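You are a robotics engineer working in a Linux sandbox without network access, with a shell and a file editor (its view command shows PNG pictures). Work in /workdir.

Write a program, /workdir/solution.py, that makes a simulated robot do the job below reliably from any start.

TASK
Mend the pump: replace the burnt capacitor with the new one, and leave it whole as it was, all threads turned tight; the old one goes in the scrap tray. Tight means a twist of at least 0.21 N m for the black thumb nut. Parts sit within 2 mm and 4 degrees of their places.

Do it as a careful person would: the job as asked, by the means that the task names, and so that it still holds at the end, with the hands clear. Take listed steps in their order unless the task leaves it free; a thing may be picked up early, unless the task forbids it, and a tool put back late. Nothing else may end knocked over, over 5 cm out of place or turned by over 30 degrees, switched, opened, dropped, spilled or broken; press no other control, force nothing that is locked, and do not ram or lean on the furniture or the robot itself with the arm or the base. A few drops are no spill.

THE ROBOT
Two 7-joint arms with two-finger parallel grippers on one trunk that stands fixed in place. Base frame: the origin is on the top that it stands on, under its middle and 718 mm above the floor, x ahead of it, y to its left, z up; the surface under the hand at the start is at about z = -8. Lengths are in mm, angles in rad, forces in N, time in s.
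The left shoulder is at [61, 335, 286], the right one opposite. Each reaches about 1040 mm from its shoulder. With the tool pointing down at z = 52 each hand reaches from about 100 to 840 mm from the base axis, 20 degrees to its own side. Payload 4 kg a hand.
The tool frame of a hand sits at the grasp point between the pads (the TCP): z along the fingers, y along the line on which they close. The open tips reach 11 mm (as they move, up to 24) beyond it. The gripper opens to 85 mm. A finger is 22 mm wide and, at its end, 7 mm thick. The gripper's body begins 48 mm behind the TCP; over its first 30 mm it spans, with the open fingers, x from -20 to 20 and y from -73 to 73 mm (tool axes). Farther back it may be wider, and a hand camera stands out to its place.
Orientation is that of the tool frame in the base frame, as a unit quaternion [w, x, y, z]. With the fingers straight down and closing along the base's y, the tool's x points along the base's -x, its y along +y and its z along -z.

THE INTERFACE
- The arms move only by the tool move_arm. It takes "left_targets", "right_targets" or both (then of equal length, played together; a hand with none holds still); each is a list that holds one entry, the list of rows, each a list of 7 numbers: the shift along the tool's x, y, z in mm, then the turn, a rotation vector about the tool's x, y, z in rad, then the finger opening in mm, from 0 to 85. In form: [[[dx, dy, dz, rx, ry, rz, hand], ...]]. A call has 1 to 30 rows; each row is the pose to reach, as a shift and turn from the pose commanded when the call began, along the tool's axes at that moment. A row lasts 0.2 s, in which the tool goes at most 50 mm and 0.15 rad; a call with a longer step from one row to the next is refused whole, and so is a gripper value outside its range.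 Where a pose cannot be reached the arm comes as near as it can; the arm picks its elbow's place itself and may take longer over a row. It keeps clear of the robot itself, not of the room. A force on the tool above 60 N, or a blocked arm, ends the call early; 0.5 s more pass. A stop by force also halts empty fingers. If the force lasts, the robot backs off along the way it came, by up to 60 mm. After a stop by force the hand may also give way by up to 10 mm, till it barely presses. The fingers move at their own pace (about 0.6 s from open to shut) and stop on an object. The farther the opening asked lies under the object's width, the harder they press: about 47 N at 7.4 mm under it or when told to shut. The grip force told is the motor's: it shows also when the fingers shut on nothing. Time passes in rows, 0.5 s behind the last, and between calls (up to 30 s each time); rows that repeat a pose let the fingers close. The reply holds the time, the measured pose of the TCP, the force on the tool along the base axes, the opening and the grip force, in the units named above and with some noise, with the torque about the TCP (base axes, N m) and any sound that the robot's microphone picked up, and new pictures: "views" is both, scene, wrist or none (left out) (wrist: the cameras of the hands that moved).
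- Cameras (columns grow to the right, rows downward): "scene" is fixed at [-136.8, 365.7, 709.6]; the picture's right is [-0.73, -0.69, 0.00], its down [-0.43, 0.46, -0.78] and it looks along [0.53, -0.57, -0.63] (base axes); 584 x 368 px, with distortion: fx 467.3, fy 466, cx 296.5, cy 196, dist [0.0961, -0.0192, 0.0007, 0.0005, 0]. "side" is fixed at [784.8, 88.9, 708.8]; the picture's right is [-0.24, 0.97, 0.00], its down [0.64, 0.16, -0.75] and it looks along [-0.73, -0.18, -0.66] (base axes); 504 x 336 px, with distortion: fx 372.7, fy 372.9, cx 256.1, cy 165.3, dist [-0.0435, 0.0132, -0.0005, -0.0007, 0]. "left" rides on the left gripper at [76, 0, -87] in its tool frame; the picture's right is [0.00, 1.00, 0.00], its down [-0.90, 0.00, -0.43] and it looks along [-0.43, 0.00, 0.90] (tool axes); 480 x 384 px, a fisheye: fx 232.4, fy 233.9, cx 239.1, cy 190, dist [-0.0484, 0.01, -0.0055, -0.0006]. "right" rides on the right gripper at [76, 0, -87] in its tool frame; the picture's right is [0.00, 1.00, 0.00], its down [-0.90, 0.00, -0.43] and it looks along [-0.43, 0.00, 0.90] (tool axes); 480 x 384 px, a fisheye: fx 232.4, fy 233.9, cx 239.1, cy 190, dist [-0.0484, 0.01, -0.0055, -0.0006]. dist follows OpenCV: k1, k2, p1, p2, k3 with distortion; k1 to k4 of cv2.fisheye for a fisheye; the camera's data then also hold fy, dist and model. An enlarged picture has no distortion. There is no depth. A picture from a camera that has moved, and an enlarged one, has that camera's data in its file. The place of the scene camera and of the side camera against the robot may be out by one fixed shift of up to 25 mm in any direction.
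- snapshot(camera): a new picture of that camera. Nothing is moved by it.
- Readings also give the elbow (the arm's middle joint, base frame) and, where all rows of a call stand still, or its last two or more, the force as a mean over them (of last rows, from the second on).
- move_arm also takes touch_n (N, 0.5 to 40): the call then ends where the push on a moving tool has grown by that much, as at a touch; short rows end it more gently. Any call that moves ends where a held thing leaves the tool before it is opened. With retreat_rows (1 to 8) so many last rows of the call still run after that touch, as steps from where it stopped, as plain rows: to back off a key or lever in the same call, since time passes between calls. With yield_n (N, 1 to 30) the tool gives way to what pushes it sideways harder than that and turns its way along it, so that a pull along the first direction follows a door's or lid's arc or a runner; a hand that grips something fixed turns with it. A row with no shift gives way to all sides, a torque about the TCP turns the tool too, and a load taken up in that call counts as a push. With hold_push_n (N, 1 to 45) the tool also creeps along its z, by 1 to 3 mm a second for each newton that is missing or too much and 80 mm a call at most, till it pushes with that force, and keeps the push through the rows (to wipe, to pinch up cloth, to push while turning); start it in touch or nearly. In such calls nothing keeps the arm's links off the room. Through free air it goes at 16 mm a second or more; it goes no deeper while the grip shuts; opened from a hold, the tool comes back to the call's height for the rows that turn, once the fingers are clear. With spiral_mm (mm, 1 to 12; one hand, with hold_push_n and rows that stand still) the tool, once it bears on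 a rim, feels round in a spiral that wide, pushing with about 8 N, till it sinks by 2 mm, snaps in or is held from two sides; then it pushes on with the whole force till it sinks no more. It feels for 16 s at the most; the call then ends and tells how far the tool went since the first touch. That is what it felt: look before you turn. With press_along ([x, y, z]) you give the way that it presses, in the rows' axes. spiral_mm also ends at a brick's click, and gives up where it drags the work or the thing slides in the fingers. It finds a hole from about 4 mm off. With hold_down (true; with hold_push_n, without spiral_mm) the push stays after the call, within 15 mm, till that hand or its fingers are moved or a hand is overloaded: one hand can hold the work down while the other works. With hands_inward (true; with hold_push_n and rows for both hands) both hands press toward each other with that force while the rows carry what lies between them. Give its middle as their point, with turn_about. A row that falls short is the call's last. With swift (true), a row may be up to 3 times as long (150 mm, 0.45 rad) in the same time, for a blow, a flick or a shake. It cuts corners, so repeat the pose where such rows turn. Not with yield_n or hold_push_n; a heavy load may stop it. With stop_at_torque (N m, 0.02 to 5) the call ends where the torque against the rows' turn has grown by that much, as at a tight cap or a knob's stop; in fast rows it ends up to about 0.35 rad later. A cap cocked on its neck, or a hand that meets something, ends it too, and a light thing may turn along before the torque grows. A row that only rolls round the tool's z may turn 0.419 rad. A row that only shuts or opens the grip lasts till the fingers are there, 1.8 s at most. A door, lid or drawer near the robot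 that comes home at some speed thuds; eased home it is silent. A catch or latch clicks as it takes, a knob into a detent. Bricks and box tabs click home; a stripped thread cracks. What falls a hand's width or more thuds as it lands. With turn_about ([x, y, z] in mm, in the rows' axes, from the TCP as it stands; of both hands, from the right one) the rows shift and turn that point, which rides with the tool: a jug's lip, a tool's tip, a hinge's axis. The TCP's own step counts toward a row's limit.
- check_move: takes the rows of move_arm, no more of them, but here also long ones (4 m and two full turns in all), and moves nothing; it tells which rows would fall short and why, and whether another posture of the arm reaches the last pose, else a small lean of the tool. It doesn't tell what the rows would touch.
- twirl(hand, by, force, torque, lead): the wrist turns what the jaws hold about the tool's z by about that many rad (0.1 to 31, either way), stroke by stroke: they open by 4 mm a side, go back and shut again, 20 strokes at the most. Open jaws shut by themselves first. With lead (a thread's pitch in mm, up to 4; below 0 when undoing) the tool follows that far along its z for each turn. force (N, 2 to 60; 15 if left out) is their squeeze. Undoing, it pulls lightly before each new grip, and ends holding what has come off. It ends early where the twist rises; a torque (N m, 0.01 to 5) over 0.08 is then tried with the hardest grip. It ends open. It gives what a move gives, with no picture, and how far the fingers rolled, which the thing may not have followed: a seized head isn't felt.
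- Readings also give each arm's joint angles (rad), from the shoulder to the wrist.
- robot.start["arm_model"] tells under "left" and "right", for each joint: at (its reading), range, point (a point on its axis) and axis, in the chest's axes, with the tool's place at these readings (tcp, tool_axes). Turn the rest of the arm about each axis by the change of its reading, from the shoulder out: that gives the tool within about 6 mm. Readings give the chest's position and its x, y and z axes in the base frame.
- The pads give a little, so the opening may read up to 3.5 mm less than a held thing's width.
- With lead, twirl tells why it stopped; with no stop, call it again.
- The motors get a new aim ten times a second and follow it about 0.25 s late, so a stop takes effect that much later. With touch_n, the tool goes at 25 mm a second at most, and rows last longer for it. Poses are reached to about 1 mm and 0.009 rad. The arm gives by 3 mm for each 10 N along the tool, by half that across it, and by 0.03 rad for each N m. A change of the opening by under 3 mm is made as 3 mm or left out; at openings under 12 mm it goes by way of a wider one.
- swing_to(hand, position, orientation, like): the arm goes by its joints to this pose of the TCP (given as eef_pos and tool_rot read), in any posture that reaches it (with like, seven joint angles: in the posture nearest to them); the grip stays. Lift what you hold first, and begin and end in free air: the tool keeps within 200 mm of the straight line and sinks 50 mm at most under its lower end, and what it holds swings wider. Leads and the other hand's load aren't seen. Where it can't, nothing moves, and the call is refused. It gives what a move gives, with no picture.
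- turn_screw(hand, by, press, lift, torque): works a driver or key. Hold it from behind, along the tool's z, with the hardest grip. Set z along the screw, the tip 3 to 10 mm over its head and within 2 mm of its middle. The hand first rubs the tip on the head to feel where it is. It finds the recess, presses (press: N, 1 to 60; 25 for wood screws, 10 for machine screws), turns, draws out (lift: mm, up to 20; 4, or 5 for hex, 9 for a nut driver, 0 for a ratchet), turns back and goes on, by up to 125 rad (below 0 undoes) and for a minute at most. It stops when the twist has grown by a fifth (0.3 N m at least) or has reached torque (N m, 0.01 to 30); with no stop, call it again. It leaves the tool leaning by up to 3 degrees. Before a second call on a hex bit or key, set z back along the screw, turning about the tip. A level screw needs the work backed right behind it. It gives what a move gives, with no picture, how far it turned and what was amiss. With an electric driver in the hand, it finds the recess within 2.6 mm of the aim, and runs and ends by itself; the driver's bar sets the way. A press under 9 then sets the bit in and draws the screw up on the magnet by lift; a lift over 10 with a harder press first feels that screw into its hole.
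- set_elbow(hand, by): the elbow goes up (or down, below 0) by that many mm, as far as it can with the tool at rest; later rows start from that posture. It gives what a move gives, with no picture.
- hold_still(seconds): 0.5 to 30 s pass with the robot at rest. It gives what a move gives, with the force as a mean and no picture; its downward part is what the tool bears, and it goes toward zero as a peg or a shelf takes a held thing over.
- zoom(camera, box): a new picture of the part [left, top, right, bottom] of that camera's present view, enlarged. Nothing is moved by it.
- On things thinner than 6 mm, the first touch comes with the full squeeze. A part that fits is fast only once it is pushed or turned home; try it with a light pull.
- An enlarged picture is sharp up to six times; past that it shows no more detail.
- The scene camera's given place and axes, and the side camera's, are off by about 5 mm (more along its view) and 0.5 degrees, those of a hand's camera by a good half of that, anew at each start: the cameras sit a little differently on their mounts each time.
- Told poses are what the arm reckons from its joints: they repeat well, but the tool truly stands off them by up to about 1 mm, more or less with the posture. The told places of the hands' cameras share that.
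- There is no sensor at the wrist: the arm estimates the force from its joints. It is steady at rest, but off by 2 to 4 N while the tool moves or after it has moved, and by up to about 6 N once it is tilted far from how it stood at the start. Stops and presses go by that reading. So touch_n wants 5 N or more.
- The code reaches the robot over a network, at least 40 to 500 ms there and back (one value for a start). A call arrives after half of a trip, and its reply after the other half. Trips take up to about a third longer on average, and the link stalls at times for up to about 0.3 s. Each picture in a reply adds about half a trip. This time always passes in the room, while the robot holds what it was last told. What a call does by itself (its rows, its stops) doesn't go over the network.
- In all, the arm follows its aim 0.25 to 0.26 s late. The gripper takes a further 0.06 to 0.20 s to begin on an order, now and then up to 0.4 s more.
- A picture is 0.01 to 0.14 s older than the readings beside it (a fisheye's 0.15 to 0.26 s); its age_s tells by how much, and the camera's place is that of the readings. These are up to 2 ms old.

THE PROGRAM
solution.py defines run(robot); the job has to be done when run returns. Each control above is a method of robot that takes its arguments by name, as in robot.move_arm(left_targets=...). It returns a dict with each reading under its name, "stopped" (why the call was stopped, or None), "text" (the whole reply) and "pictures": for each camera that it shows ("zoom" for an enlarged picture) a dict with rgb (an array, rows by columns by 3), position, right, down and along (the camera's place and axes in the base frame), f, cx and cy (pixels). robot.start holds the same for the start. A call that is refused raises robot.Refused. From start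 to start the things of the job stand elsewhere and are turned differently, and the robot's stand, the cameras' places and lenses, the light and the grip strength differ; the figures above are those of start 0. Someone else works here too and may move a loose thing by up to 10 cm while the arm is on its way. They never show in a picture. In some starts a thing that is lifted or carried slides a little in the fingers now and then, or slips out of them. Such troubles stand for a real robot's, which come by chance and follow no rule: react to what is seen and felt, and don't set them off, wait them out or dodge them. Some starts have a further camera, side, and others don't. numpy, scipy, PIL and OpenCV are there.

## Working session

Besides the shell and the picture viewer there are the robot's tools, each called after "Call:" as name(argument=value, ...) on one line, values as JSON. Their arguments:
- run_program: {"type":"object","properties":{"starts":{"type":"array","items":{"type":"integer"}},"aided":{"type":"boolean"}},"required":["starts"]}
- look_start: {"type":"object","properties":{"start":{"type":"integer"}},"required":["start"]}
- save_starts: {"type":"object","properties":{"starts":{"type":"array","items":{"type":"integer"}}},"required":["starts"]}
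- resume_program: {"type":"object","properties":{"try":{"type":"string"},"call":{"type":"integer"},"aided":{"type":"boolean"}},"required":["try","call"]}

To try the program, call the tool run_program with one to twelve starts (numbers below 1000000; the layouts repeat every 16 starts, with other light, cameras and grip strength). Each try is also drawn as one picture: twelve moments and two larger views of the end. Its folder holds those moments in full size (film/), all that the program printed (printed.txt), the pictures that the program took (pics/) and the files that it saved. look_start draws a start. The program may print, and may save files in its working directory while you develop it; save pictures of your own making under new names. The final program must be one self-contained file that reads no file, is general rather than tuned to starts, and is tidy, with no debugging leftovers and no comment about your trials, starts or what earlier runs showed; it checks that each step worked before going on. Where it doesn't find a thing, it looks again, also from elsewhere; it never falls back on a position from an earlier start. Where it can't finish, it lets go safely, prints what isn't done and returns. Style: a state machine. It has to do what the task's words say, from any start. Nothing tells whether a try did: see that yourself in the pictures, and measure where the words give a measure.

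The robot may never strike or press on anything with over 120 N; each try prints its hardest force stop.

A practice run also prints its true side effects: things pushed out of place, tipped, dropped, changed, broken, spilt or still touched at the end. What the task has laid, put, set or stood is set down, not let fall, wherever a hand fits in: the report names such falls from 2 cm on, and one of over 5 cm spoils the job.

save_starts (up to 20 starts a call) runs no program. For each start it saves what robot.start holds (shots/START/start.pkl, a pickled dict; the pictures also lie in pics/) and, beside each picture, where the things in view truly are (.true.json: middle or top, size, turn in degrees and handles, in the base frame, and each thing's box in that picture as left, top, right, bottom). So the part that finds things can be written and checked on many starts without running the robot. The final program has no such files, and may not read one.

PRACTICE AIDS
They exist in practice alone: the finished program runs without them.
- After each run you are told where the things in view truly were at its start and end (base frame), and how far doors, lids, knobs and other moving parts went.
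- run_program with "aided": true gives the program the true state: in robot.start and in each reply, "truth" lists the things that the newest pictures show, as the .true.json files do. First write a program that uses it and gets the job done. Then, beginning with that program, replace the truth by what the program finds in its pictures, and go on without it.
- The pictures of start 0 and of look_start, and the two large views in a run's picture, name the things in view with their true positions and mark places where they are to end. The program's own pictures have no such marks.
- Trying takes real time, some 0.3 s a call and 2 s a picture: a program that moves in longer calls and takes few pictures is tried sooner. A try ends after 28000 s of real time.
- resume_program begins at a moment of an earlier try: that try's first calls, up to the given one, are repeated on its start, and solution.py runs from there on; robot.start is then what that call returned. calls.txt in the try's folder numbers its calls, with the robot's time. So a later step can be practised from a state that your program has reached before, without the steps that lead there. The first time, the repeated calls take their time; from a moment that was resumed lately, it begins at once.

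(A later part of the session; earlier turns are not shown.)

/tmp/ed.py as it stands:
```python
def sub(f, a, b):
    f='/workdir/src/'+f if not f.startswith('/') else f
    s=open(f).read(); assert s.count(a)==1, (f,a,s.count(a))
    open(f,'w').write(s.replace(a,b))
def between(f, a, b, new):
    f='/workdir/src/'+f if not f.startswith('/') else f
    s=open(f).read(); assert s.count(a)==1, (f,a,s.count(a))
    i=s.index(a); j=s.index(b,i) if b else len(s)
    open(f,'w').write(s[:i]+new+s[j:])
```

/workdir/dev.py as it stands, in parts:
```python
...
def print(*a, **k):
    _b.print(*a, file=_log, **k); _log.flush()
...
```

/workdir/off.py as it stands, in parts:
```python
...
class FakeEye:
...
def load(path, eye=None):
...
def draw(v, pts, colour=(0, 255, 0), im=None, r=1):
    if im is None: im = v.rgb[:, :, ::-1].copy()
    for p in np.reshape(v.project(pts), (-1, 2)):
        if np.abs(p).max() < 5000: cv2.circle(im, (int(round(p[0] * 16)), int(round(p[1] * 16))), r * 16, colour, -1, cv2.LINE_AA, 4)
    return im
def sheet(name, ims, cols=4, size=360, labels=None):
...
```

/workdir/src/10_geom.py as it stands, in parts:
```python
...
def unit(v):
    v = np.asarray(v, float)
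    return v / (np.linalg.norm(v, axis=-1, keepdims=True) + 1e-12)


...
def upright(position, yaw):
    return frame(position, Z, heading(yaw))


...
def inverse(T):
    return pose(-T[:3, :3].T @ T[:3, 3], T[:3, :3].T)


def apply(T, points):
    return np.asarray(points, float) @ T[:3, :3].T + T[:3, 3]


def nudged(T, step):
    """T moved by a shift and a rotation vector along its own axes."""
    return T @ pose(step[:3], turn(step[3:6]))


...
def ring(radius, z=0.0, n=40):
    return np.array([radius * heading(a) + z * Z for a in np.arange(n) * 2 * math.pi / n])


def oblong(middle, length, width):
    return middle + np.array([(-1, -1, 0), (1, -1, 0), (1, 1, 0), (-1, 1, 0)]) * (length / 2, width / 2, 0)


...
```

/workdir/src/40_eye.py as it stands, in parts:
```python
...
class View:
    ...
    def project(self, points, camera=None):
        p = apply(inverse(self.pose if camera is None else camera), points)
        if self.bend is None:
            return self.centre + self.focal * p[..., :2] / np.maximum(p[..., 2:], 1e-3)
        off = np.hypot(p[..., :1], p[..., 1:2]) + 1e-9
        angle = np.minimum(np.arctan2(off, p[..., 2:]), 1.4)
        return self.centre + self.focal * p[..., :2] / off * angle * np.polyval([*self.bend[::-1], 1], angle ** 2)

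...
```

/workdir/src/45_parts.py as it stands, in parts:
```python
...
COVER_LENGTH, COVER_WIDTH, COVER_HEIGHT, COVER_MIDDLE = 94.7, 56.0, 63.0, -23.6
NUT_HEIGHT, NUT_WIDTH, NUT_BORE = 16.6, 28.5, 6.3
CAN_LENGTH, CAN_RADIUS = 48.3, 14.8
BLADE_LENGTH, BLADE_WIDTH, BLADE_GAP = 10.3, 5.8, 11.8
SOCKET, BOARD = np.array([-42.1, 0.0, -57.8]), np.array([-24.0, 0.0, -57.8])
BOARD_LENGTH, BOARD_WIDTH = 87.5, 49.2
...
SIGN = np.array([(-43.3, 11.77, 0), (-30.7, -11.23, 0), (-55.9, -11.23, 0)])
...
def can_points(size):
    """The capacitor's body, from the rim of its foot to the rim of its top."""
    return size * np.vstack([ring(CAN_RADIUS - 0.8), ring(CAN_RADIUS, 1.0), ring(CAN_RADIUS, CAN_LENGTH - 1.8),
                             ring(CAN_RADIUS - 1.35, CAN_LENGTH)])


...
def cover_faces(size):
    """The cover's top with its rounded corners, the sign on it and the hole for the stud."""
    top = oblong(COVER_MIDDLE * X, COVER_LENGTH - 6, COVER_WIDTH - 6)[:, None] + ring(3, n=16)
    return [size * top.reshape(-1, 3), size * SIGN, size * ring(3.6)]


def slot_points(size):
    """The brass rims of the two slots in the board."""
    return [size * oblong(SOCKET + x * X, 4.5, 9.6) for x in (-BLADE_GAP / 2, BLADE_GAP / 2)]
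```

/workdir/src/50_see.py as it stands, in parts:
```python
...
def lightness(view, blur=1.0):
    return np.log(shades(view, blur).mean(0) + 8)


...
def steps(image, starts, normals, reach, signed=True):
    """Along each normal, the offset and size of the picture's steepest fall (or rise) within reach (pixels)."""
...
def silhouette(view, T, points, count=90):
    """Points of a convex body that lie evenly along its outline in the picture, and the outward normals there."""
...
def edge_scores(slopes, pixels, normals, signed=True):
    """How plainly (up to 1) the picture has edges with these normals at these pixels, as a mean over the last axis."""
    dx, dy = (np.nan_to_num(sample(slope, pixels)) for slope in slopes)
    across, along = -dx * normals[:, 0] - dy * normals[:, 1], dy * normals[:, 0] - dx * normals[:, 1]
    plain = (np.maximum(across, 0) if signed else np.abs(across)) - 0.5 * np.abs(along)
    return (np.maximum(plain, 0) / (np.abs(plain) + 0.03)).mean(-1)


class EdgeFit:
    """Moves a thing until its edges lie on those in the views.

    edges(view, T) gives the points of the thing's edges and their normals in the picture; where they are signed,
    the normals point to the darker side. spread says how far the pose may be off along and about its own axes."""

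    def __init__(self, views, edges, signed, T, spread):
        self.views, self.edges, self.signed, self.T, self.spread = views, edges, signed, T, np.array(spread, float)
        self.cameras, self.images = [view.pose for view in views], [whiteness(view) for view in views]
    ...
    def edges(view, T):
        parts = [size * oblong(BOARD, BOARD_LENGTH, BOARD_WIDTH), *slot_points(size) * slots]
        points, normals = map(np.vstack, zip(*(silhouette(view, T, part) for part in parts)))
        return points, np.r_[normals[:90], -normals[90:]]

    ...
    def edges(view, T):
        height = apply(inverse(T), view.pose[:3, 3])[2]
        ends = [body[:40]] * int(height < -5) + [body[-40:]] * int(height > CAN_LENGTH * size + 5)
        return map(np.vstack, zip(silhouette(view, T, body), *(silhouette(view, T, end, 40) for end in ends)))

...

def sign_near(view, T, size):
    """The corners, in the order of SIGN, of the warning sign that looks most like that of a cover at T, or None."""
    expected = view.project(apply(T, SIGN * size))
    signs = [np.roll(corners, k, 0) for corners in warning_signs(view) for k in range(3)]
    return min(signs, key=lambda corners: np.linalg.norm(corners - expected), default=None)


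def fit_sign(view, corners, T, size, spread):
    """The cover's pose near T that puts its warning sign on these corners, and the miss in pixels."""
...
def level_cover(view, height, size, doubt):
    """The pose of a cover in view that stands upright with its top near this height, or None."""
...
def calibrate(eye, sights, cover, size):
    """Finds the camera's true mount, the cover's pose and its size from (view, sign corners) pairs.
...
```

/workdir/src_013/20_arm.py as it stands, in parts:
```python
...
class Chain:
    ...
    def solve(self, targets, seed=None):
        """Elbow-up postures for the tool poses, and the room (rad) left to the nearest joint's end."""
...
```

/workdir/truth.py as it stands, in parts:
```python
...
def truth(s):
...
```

View /workdir/view/a.png

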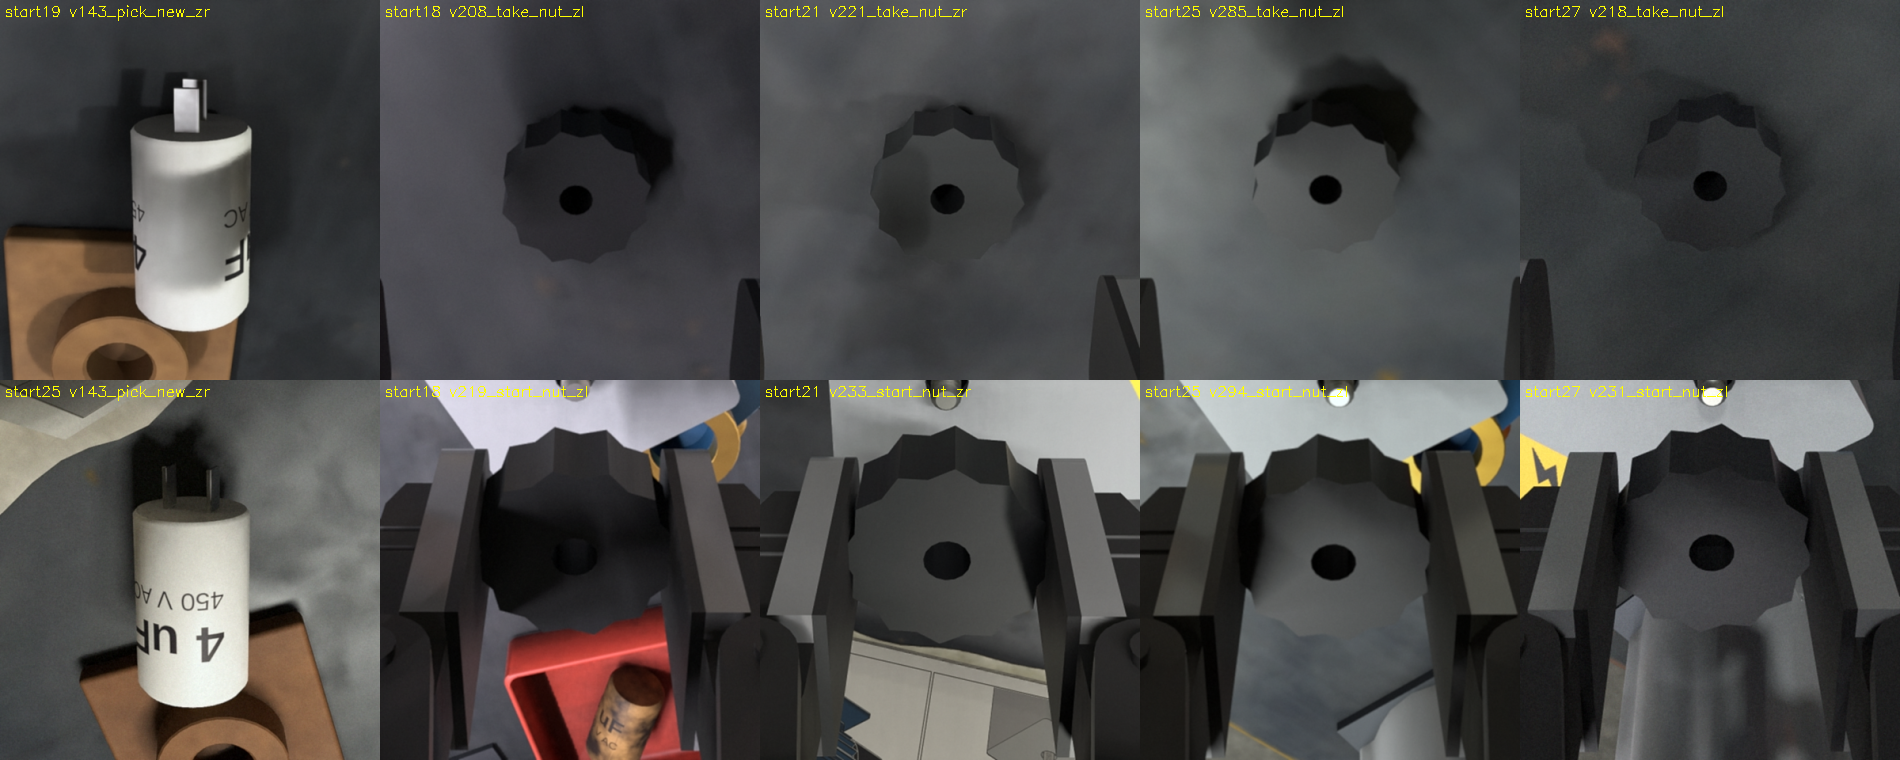

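```bash
cd /workdir && cat > /tmp/e.py <<'E'
import sys; sys.path.insert(0,'/workdir')
from ed import *
between('50_see.py','class EdgeFit:','def sign_near(','''def convex_edges(view, T, parts, counts):
    return map(np.vstack, zip(*(silhouette(view, T, part, count) for part, count in zip(parts, counts))))


def board_edges(view, T, size, slots=True):
    parts = [size * oblong(BOARD, BOARD_LENGTH, BOARD_WIDTH), *slot_points(size) * slots]
    points, normals = convex_edges(view, T, parts, (90, 90, 90))
    return points, np.r_[normals[:90], -normals[90:]]


def can_edges(view, T, size):
    body, height = can_points(size), apply(inverse(T), view.pose[:3, 3])[2]
    ends = [body[:40]] * int(height < -5) + [body[-40:]] * int(height > CAN_LENGTH * size + 5)
    return convex_edges(view, T, [body, *ends], (90, 40))


def cover_edges(view, T, size):
    return convex_edges(view, T, cover_faces(size), (120, 45, 25))


def nut_edges(view, T, size):
    """The bore, the toothed top, and the near side of the teeth's lower end."""
    corners = size * np.stack([ring(NUT_TEETH[0], NUT_HEIGHT, 24)[::2], ring(NUT_TEETH[1], NUT_HEIGHT, 24)[1::2]], 1).reshape(-1, 3)
    sides = np.repeat(np.roll(corners, -1, 0) - corners, 3, 0)
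    top = np.repeat(corners, 3, 0) + sides * np.tile([0.22, 0.5, 0.78], 24)[:, None]
    near = (np.cross(sides, Z) * unit(apply(inverse(T), view.pose[:3, 3]) - top)).sum(1) > 0.5
    points, sides = np.r_[top, top[near] - NUT_TEETH[2] * size * Z], np.r_[sides, sides[near]]
    normals = unit(view.project(apply(T, points + 0.1 * sides)) - view.project(apply(T, points)))[:, ::-1] * [1, -1]
    return map(np.vstack, zip((points, normals), silhouette(view, T, size * ring(NUT_BORE / 2, NUT_HEIGHT), 30)))


# For each thing: its edges in a view (points, and normals in the picture), the quality in which they show, and
# whether the normals always point to the darker side.
EDGES = {
    "socket": (board_edges, whiteness, True),
    "board": (functools.partial(board_edges, slots=False), whiteness, True),
    "cover": (cover_edges, whiteness, False),
    "nut": (nut_edges, lambda view: 1.5 * lightness(view, 1.3), False),
    "new": (can_edges, whiteness, False),
    "old": (can_edges, lightness, False),
}


class EdgeFit:
    """Moves a thing from the pose T until its edges lie on those in the views.

    spread says how far it may be off along and about the axes of the pivot, or else its own."""

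    def __init__(self, name, views, T, size, spread, pivot=None):
        self.edges, quality, self.signed = EDGES[name]
        self.views, self.size, self.spread = views, size, np.array(spread, float)
        self.pivot = T if pivot is None else pivot
        self.offset = inverse(self.pivot) @ T
        self.cameras, self.images = [view.pose for view in views], [quality(view) for view in views]
        self.slopes = [np.gradient(cv2.GaussianBlur(image, (0, 0), 1.2))[::-1] for image in self.images]
        self.scales = [view.focal[0] / np.linalg.norm((T - view.pose)[:3, 3]) for view in views]

    def pose(self, x):
        return nudged(self.pivot, x[:6] * self.spread) @ self.offset

    def pixels(self, x, k, points):
        """Each view but the first may also be shifted by a millimetre or so."""
        play = self.scales[k] * x[4 + 2 * k:6 + 2 * k] if k else 0
        return self.views[k].project(apply(self.pose(x), points), self.cameras[k]) + play

    def matches(self, x, k, reach, slack):
        """The edge points in view k, their normals, where they belong and how surely."""
        points, normals = self.edges(self.views[k], self.pose(x), self.size)
        pixels = self.pixels(x, k, points)
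        if reach:
            offsets, falls = steps(self.images[k], pixels, normals, reach, self.signed)
            return points, normals, pixels + offsets[:, None] * normals, np.clip(falls / 0.05, 0, 1)
        slack *= self.scales[k]
        shifts = np.mgrid[-slack:slack:2, -slack:slack:2].reshape(2, -1).T
        scores = edge_scores(self.slopes[k], pixels + shifts[:, None], normals, self.signed)
        return points, normals, pixels + shifts[scores.argmax()], np.ones(len(points))

    def settle(self, start, slack):
        x = np.r_[start, np.zeros(2 * len(self.views) - 2)]
        for reach in (None, 8, 5, 3, 2, 2):
            points, *rest = zip(*(self.matches(x, k, reach, slack) for k in range(len(self.views))))
            normals, wanted, weights = map(np.concatenate, rest)

            def misses(x):
                return ((np.vstack([self.pixels(x, *each) for each in enumerate(points)]) - wanted) * normals).sum(1)

            J = (np.array([misses(x + d) for d in np.eye(len(x)) * 1e-4]) - misses(x)).T * 1e4
            for _ in range(4):
                miss = misses(x)
                w = 0.1 * weights / (1 + (miss / (0.3 * reach)) ** 2) if reach else 0.1 * weights
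                x = x - np.linalg.solve(J.T @ (J * w[:, None]) + np.eye(len(x)), J.T @ (w * miss) + x * bool(reach))
        return float(np.mean(np.exp(-misses(x) ** 2) * weights)), tuple(x[:6])

    def best(self, slack):
        """The pose, which may look slack mm off at first, and how much of the edges was found (0 to 1)."""
        found, x = self.settle(np.zeros(6), slack)
        starts = qmc.Halton(6, scramble=False)
        for count, width in ((30, 1.7), (12, 0.8), (8, 0.3)):
            found, x = max((found, x), *(self.settle(x + width * (2 * start - 1), slack) for start in starts.random(count)))
        return self.pose(np.array(x)), found


''')
sub('45_parts.py','CAN_LENGTH, CAN_RADIUS =','NUT_TEETH = 14.6, 13.5, 9.0                          # outer and inner radius, height\nCAN_LENGTH, CAN_RADIUS =')
E
python3 /tmp/e.py; cat > t/nut.py <<'E'
import sys,time; sys.path.insert(0,'/workdir')
from off import *
G=EdgeFit.best.__globals__
items=[];ims=[]
for run in sorted(glob.glob('runs/013_*')):
    for f in sorted(glob.glob(f'{run}/v*_take_nut_*.png'))+sorted(glob.glob(f'{run}/v*_start_nut_*.png'))[1:2]+sorted(glob.glob(f'{run}/v*_tighten_*.png'))+sorted(glob.glob(f'{run}/v*_measure_*.png'))[2:15:6]:
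        v=load(f); ts=v.truth['blue water pump']['size'][0]/222.6; t=v.truth['black thumb nut']
        T=upright(np.array(t['centre'])-8.3*ts*Z,0)
        if np.abs(v.project(apply(T,16*Z))-240).max()>180: continue
        T,found=EdgeFit('nut',[v],T,ts,[2,2,2,0.01,0.01,0.2]).best(4); items.append((v,T,ts))
def score(verbose=False):
    s=[];ds=[]
    for i,(v,T,ts) in enumerate(items):
        e=EdgeFit('nut',[v],T,ts,[2,2,2,0.01,0.01,0.2]); f,x=e.settle(np.zeros(6),0.5); s.append(f); T2=e.pose(np.array(x))
        d=apply(T2,8.3*ts*Z)-v.truth['black thumb nut']['centre']; ds.append(d@unit(T2[:3,3]-v.pose[:3,3]))
        if verbose:
            print(v.path[9:],d,'%.2f'%f); ims.append(draw(v,apply(T2,next(nut_edges(v,T2,ts)))))
    return np.mean(s),np.mean(ds)
P=[14.6,13.5,9.0,6.3]
for it in range(2):
    for k,vals in ((0,(14.4,14.6,14.8,15)),(1,(13.1,13.3,13.5,13.7,13.9)),(2,(7,8,8.5,9,9.5,10,11)),(3,(5.9,6.1,6.3,6.5))):
        r=[]
        for x in vals: P[k]=x; G['NUT_TEETH']=P[:3]; G['NUT_BORE']=P[3]; r.append(score())
        P[k]=vals[int(np.argmax(np.array(r)[:,0]))]; print(k,vals,np.round(r,3).tolist())
G['NUT_TEETH']=P[:3]; G['NUT_BORE']=P[3]; score(True); sheet('a',ims[:15],5,380)
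E
OMP_NUM_THREADS=1 python3 t/nut.py
```

```text
0 (14.4, 14.6, 14.8, 15) [[0.483, -0.887], [0.54, -0.418], [0.581, 0.226], [0.582, 0.777]]
1 (13.1, 13.3, 13.5, 13.7, 13.9) [[0.534, -0.558], [0.586, 0.127], [0.582, 0.777], [0.513, 1.176], [0.42, 1.184]]
2 (7, 8, 8.5, 9, 9.5, 10, 11) [[0.593, 0.184], [0.587, 0.136], [0.588, 0.115], [0.586, 0.127], [0.58, 0.076], [0.58, -0.018], [0.629, -0.132]]
3 (5.9, 6.1, 6.3, 6.5) [[0.589, -0.297], [0.626, -0.217], [0.629, -0.132], [0.58, -0.061]]
0 (14.4, 14.6, 14.8, 15) [[0.567, -1.953], [0.635, -1.387], [0.658, -0.74], [0.629, -0.132]]
1 (13.1, 13.3, 13.5, 13.7, 13.9) [[0.621, -1.462], [0.658, -0.74], [0.628, -0.06], [0.562, 0.436], [0.49, 0.769]]
2 (7, 8, 8.5, 9, 9.5, 10, 11) [[0.616, -0.453], [0.615, -0.486], [0.614, -0.489], [0.615, -0.483], [0.61, -0.524], [0.612, -0.588], [0.658, -0.74]]
3 (5.9, 6.1, 6.3, 6.5) [[0.626, -0.921], [0.664, -0.857], [0.658, -0.74], [0.603, -0.701]]
start16/v036_measure_zl [-0.61 -1.53  4.05] 0.74
start16/v067_measure_zr [ 3.01 -1.29  3.23] 0.67
start17/v030_measure_zl [ 2.87 -0.3  -3.87] 0.75
start18/v208_take_nut_zl [-0.44  0.29  2.39] 0.78
start18/v219_start_nut_zl [-0.55  0.01  0.7 ] 0.46
start21/v221_take_nut_zr [ 0.13 -0.54  0.27] 0.63
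start21/v233_start_nut_zr [ 0.94 -0.44 -0.37] 0.51
start21/v245_tighten_zr [ 0.85 -1.39  0.06] 0.81
start22/v038_measure_zr [-0.69  0.12 -0.01] 0.65
start23/v063_measure_zl [0.26 0.44 0.45] 0.54
start25/v285_take_nut_zl [0.98 1.35 1.29] 0.61
start25/v294_start_nut_zl [0.78 1.17 0.87] 0.66
start25/v308_tighten_zl [0.13 0.35 0.37] 0.71
start26/v029_measure_zl [ 1.05  0.69 -0.33] 0.60
start27/v218_take_nut_zl [ 0.13 -0.72  1.48] 0.72
start27/v231_start_nut_zl [-0.29 -0.2   1.49] 0.61
start27/v245_tighten_zl [-0.39  0.31  0.52] 0.76
start27/v072_measure_zl [ 0.6  -0.3   1.95] 0.74
```

View /workdir/view/a.png

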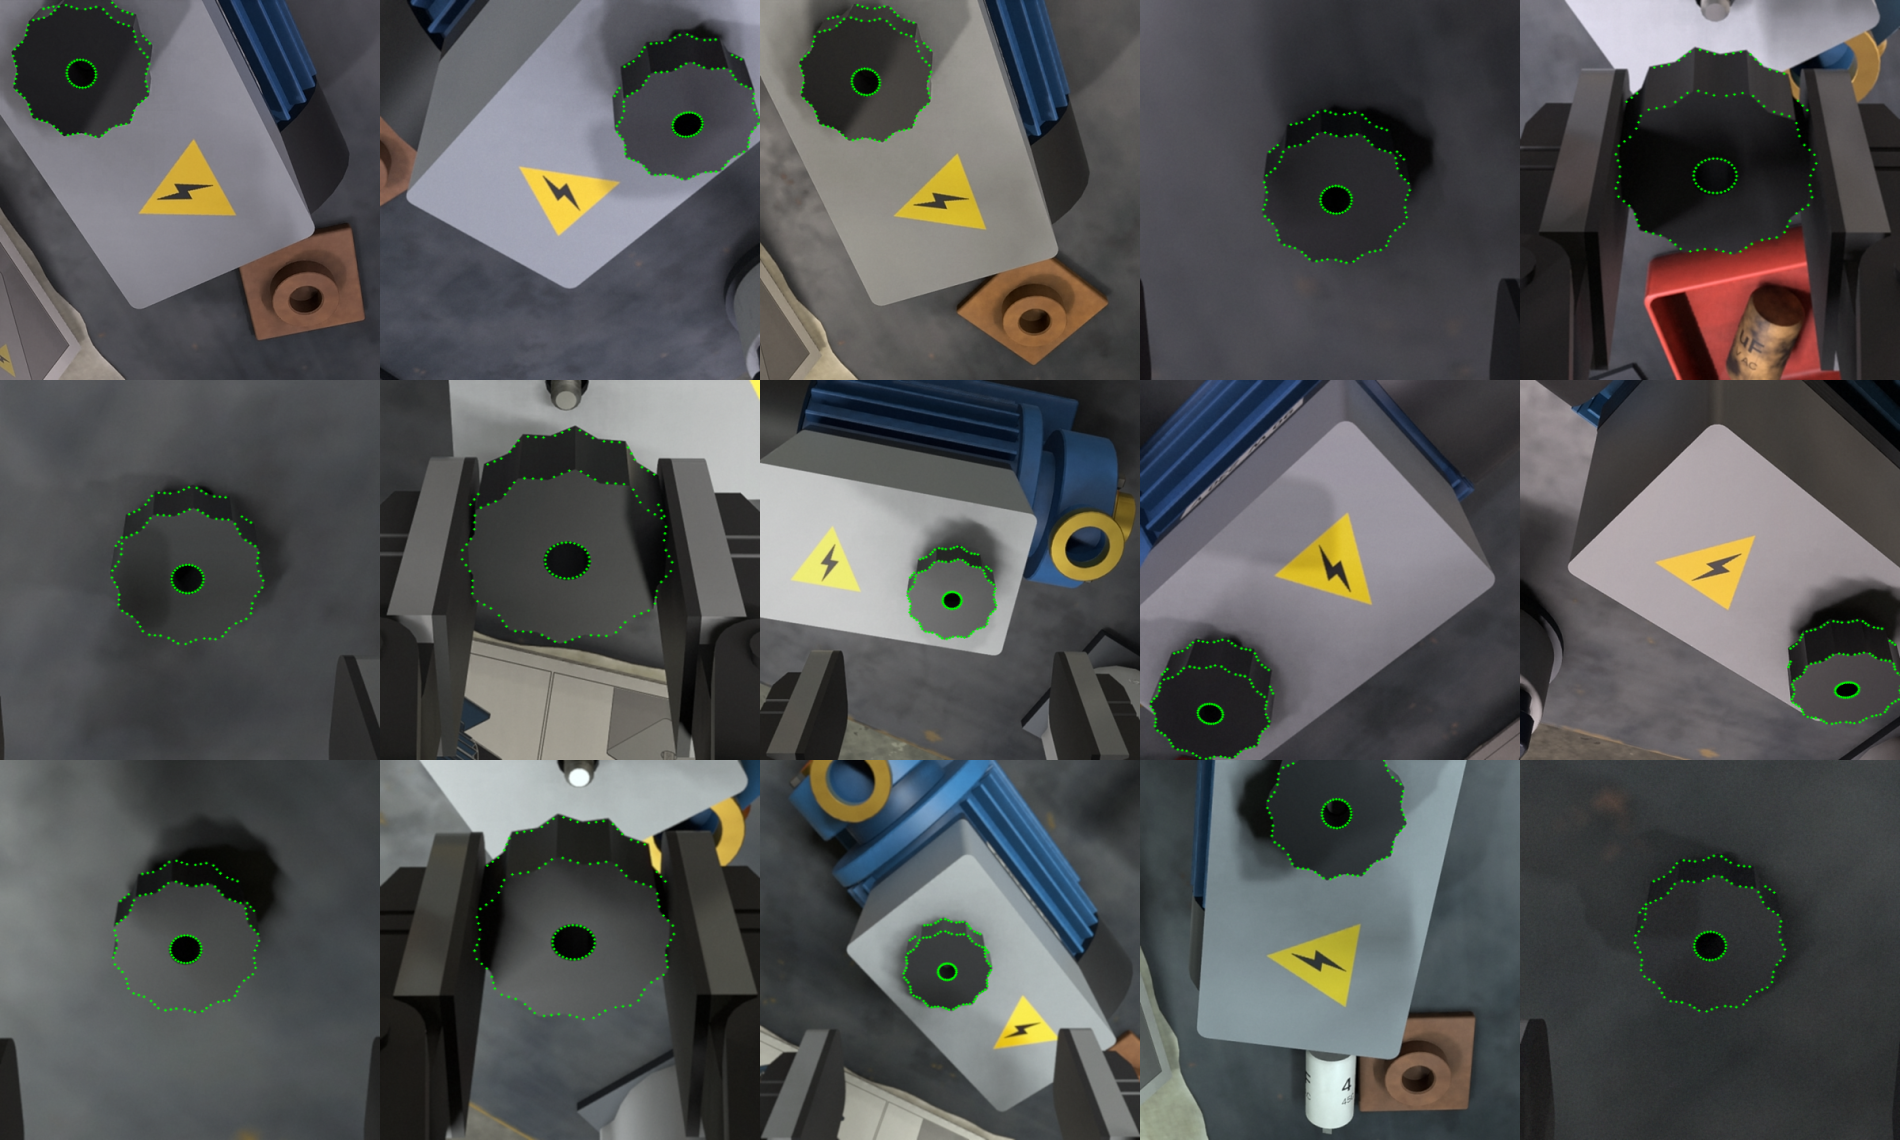

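```bash
cd /workdir && sed -i 's/NUT_TEETH = 14.6, 13.5, 9.0 /NUT_TEETH = 14.8, 13.3, 10.9/; s/16.6, 28.5, 6.3/16.6, 28.5, 6.2/' src/45_parts.py && cat > t/cov2.py <<'E'
import sys,time; sys.path.insert(0,'/workdir')
from off import *
G=EdgeFit.best.__globals__
P=dict(x0=-70.95,x1=23.75,w=56,r=3,h=3.6)
G['cover_faces']=lambda size:[size*(oblong((P['x0']+P['x1'])/2*X,P['x1']-P['x0']-2*P['r'],P['w']-2*P['r'])[:,None]+ring(P['r'],n=16)).reshape(-1,3),size*SIGN,size*ring(P['h'])]
items=[]
for f in sorted(glob.glob('runs/013_*/v*_cover_*.png')+glob.glob('runs/013_*/v*_tighten_*.png')):
    v=load(f); t=v.truth['grey terminal cover']; ts=v.truth['blue water pump']['size'][0]/222.6
    if t['tilt']>2: continue
    T=v.tool@v.grasp if v.holds=='cover' else level_cover(v,v.places['cover'][2,3],ts,2)
    if T is None: print('no sign',f); continue
    T,found=EdgeFit('cover',[v],T,ts,[2,2,2,.01,.01,.01]).best(3)
    if found>0.35: items.append((v,T,ts))
print(len(items))
def score(verbose=False):
    s=[];ds=[]
    for v,T,ts in items:
        e=EdgeFit('cover',[v],T,ts,[2,2,2,0.01,0.01,0.02]); f,x=e.settle(np.zeros(6),0.5); s.append(f); T2=e.pose(np.array(x))
        d=apply(T2,np.array([COVER_MIDDLE,0,-31.5])*ts)-v.truth['grey terminal cover']['centre']; ds.append(d@T2[:3,:3])
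    if verbose: print(np.mean(ds,0),np.std(ds,0),np.round(s,2))
    return np.mean(s)
for it in range(2):
    for k,d in (('w',.15),('x0',.15),('x1',.2),('r',.5),('h',.15)):
        r=[]; vals=P[k]+d*np.arange(-3,4)
        for x in vals: P[k]=x; r.append(score())
        P[k]=vals[int(np.argmax(r))]
        if it: print(k,P[k],np.round(r,3).tolist())
score(True)
E
OMP_NUM_THREADS=1 python3 t/cov2.py
```

```text
25
w 56.300000000000004 [0.611, 0.627, 0.63, 0.622, 0.601, 0.574, 0.539]
x0 -70.65 [0.586, 0.599, 0.621, 0.63, 0.616, 0.587, 0.553]
x1 24.150000000000002 [0.632, 0.632, 0.633, 0.63, 0.626, 0.62, 0.612]
r 3.0 [0.615, 0.618, 0.627, 0.633, 0.625, 0.615, 0.61]
h 4.05 [0.584, 0.595, 0.616, 0.633, 0.63, 0.609, 0.587]
[-0.43 -0.05  1.06] [0.67 0.44 1.05] [0.63 0.62 0.62 0.66 0.63 0.62 0.63 0.69 0.57 0.63 0.67 0.7  0.63 0.64 0.64 0.6  0.67 0.63 0.63 0.62 0.63 0.64 0.65 0.62 0.55]
```

```bash
cd /workdir && cat > t/cov3.py <<'E'
import sys,time; sys.path.insert(0,'/workdir')
from off import *
al=[]
for run in sorted(glob.glob(f'runs/013_*')):
    fs=sorted(glob.glob(run+'/v*_measure_*.png'))
    if not fs: continue
    v=load(fs[-1])
    for hand in 'l':
        eye=FakeEye(); vs=[load(f,eye) for f in fs if f[-5]==hand]
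        T=v.places['pump']
        sights=[(x,sign_near(x,T,v.size)) for x in vs]; sights=[s for s in sights if s[1] is not None]
        cover,size,miss=calibrate(eye,sights,T,1.0); ds=[]
        for w,c in sights:
            if np.abs(w.project(apply(cover,16*Z))-240).max()>200: continue
            C,_=fit_sign(w,c,cover,size,np.array([3,3,0.01,1e-4,1e-4,1e-4]))
            e=EdgeFit('nut',[w],C,size,[2,2,0.05,0.001,0.001,0.2]); f,x=max(e.settle(np.r_[0,0,0,0,0,r],2) for r in (-1,-.5,0,.5,1))
            if f>0.45: ds.append((inverse(C)@e.pose(np.array(x)))[:2,3])
        print(run[-2:],len(sights),'miss %.2f'%miss,np.mean(ds,0),np.std(ds,0),len(ds)); al+=ds
print(np.mean(al,0))
E
OMP_NUM_THREADS=1 python3 t/cov3.py
```

```text
16 8 miss 0.50 [ 0.25 -0.13] [1.05 0.41] 3
17 8 miss 0.31 [ 0.05 -0.22] [0.37 0.33] 4
18 8 miss 0.37 [ 0.13 -0.03] [0.22 0.13] 3
19 8 miss 0.31 [ 0.18 -0.06] [0.03 0.11] 3
20 8 miss 0.47 [0.43 0.08] [0.08 0.12] 2
21 8 miss 0.48 [-0.3  -0.11] [0.05 0.21] 2
22 8 miss 0.30 [ 0.19 -0.01] [0.01 0.07] 3
23 8 miss 0.41 [0.13 0.08] [0.16 0.12] 3
25 8 miss 0.32 [ 0.32 -0.02] [0.05 0.04] 2
26 8 miss 0.39 [0.12 0.1 ] [0.11 0.05] 5
27 8 miss 0.31 [ 0.28 -0.04] [0.11 0.12] 3
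[ 0.16 -0.03]
```

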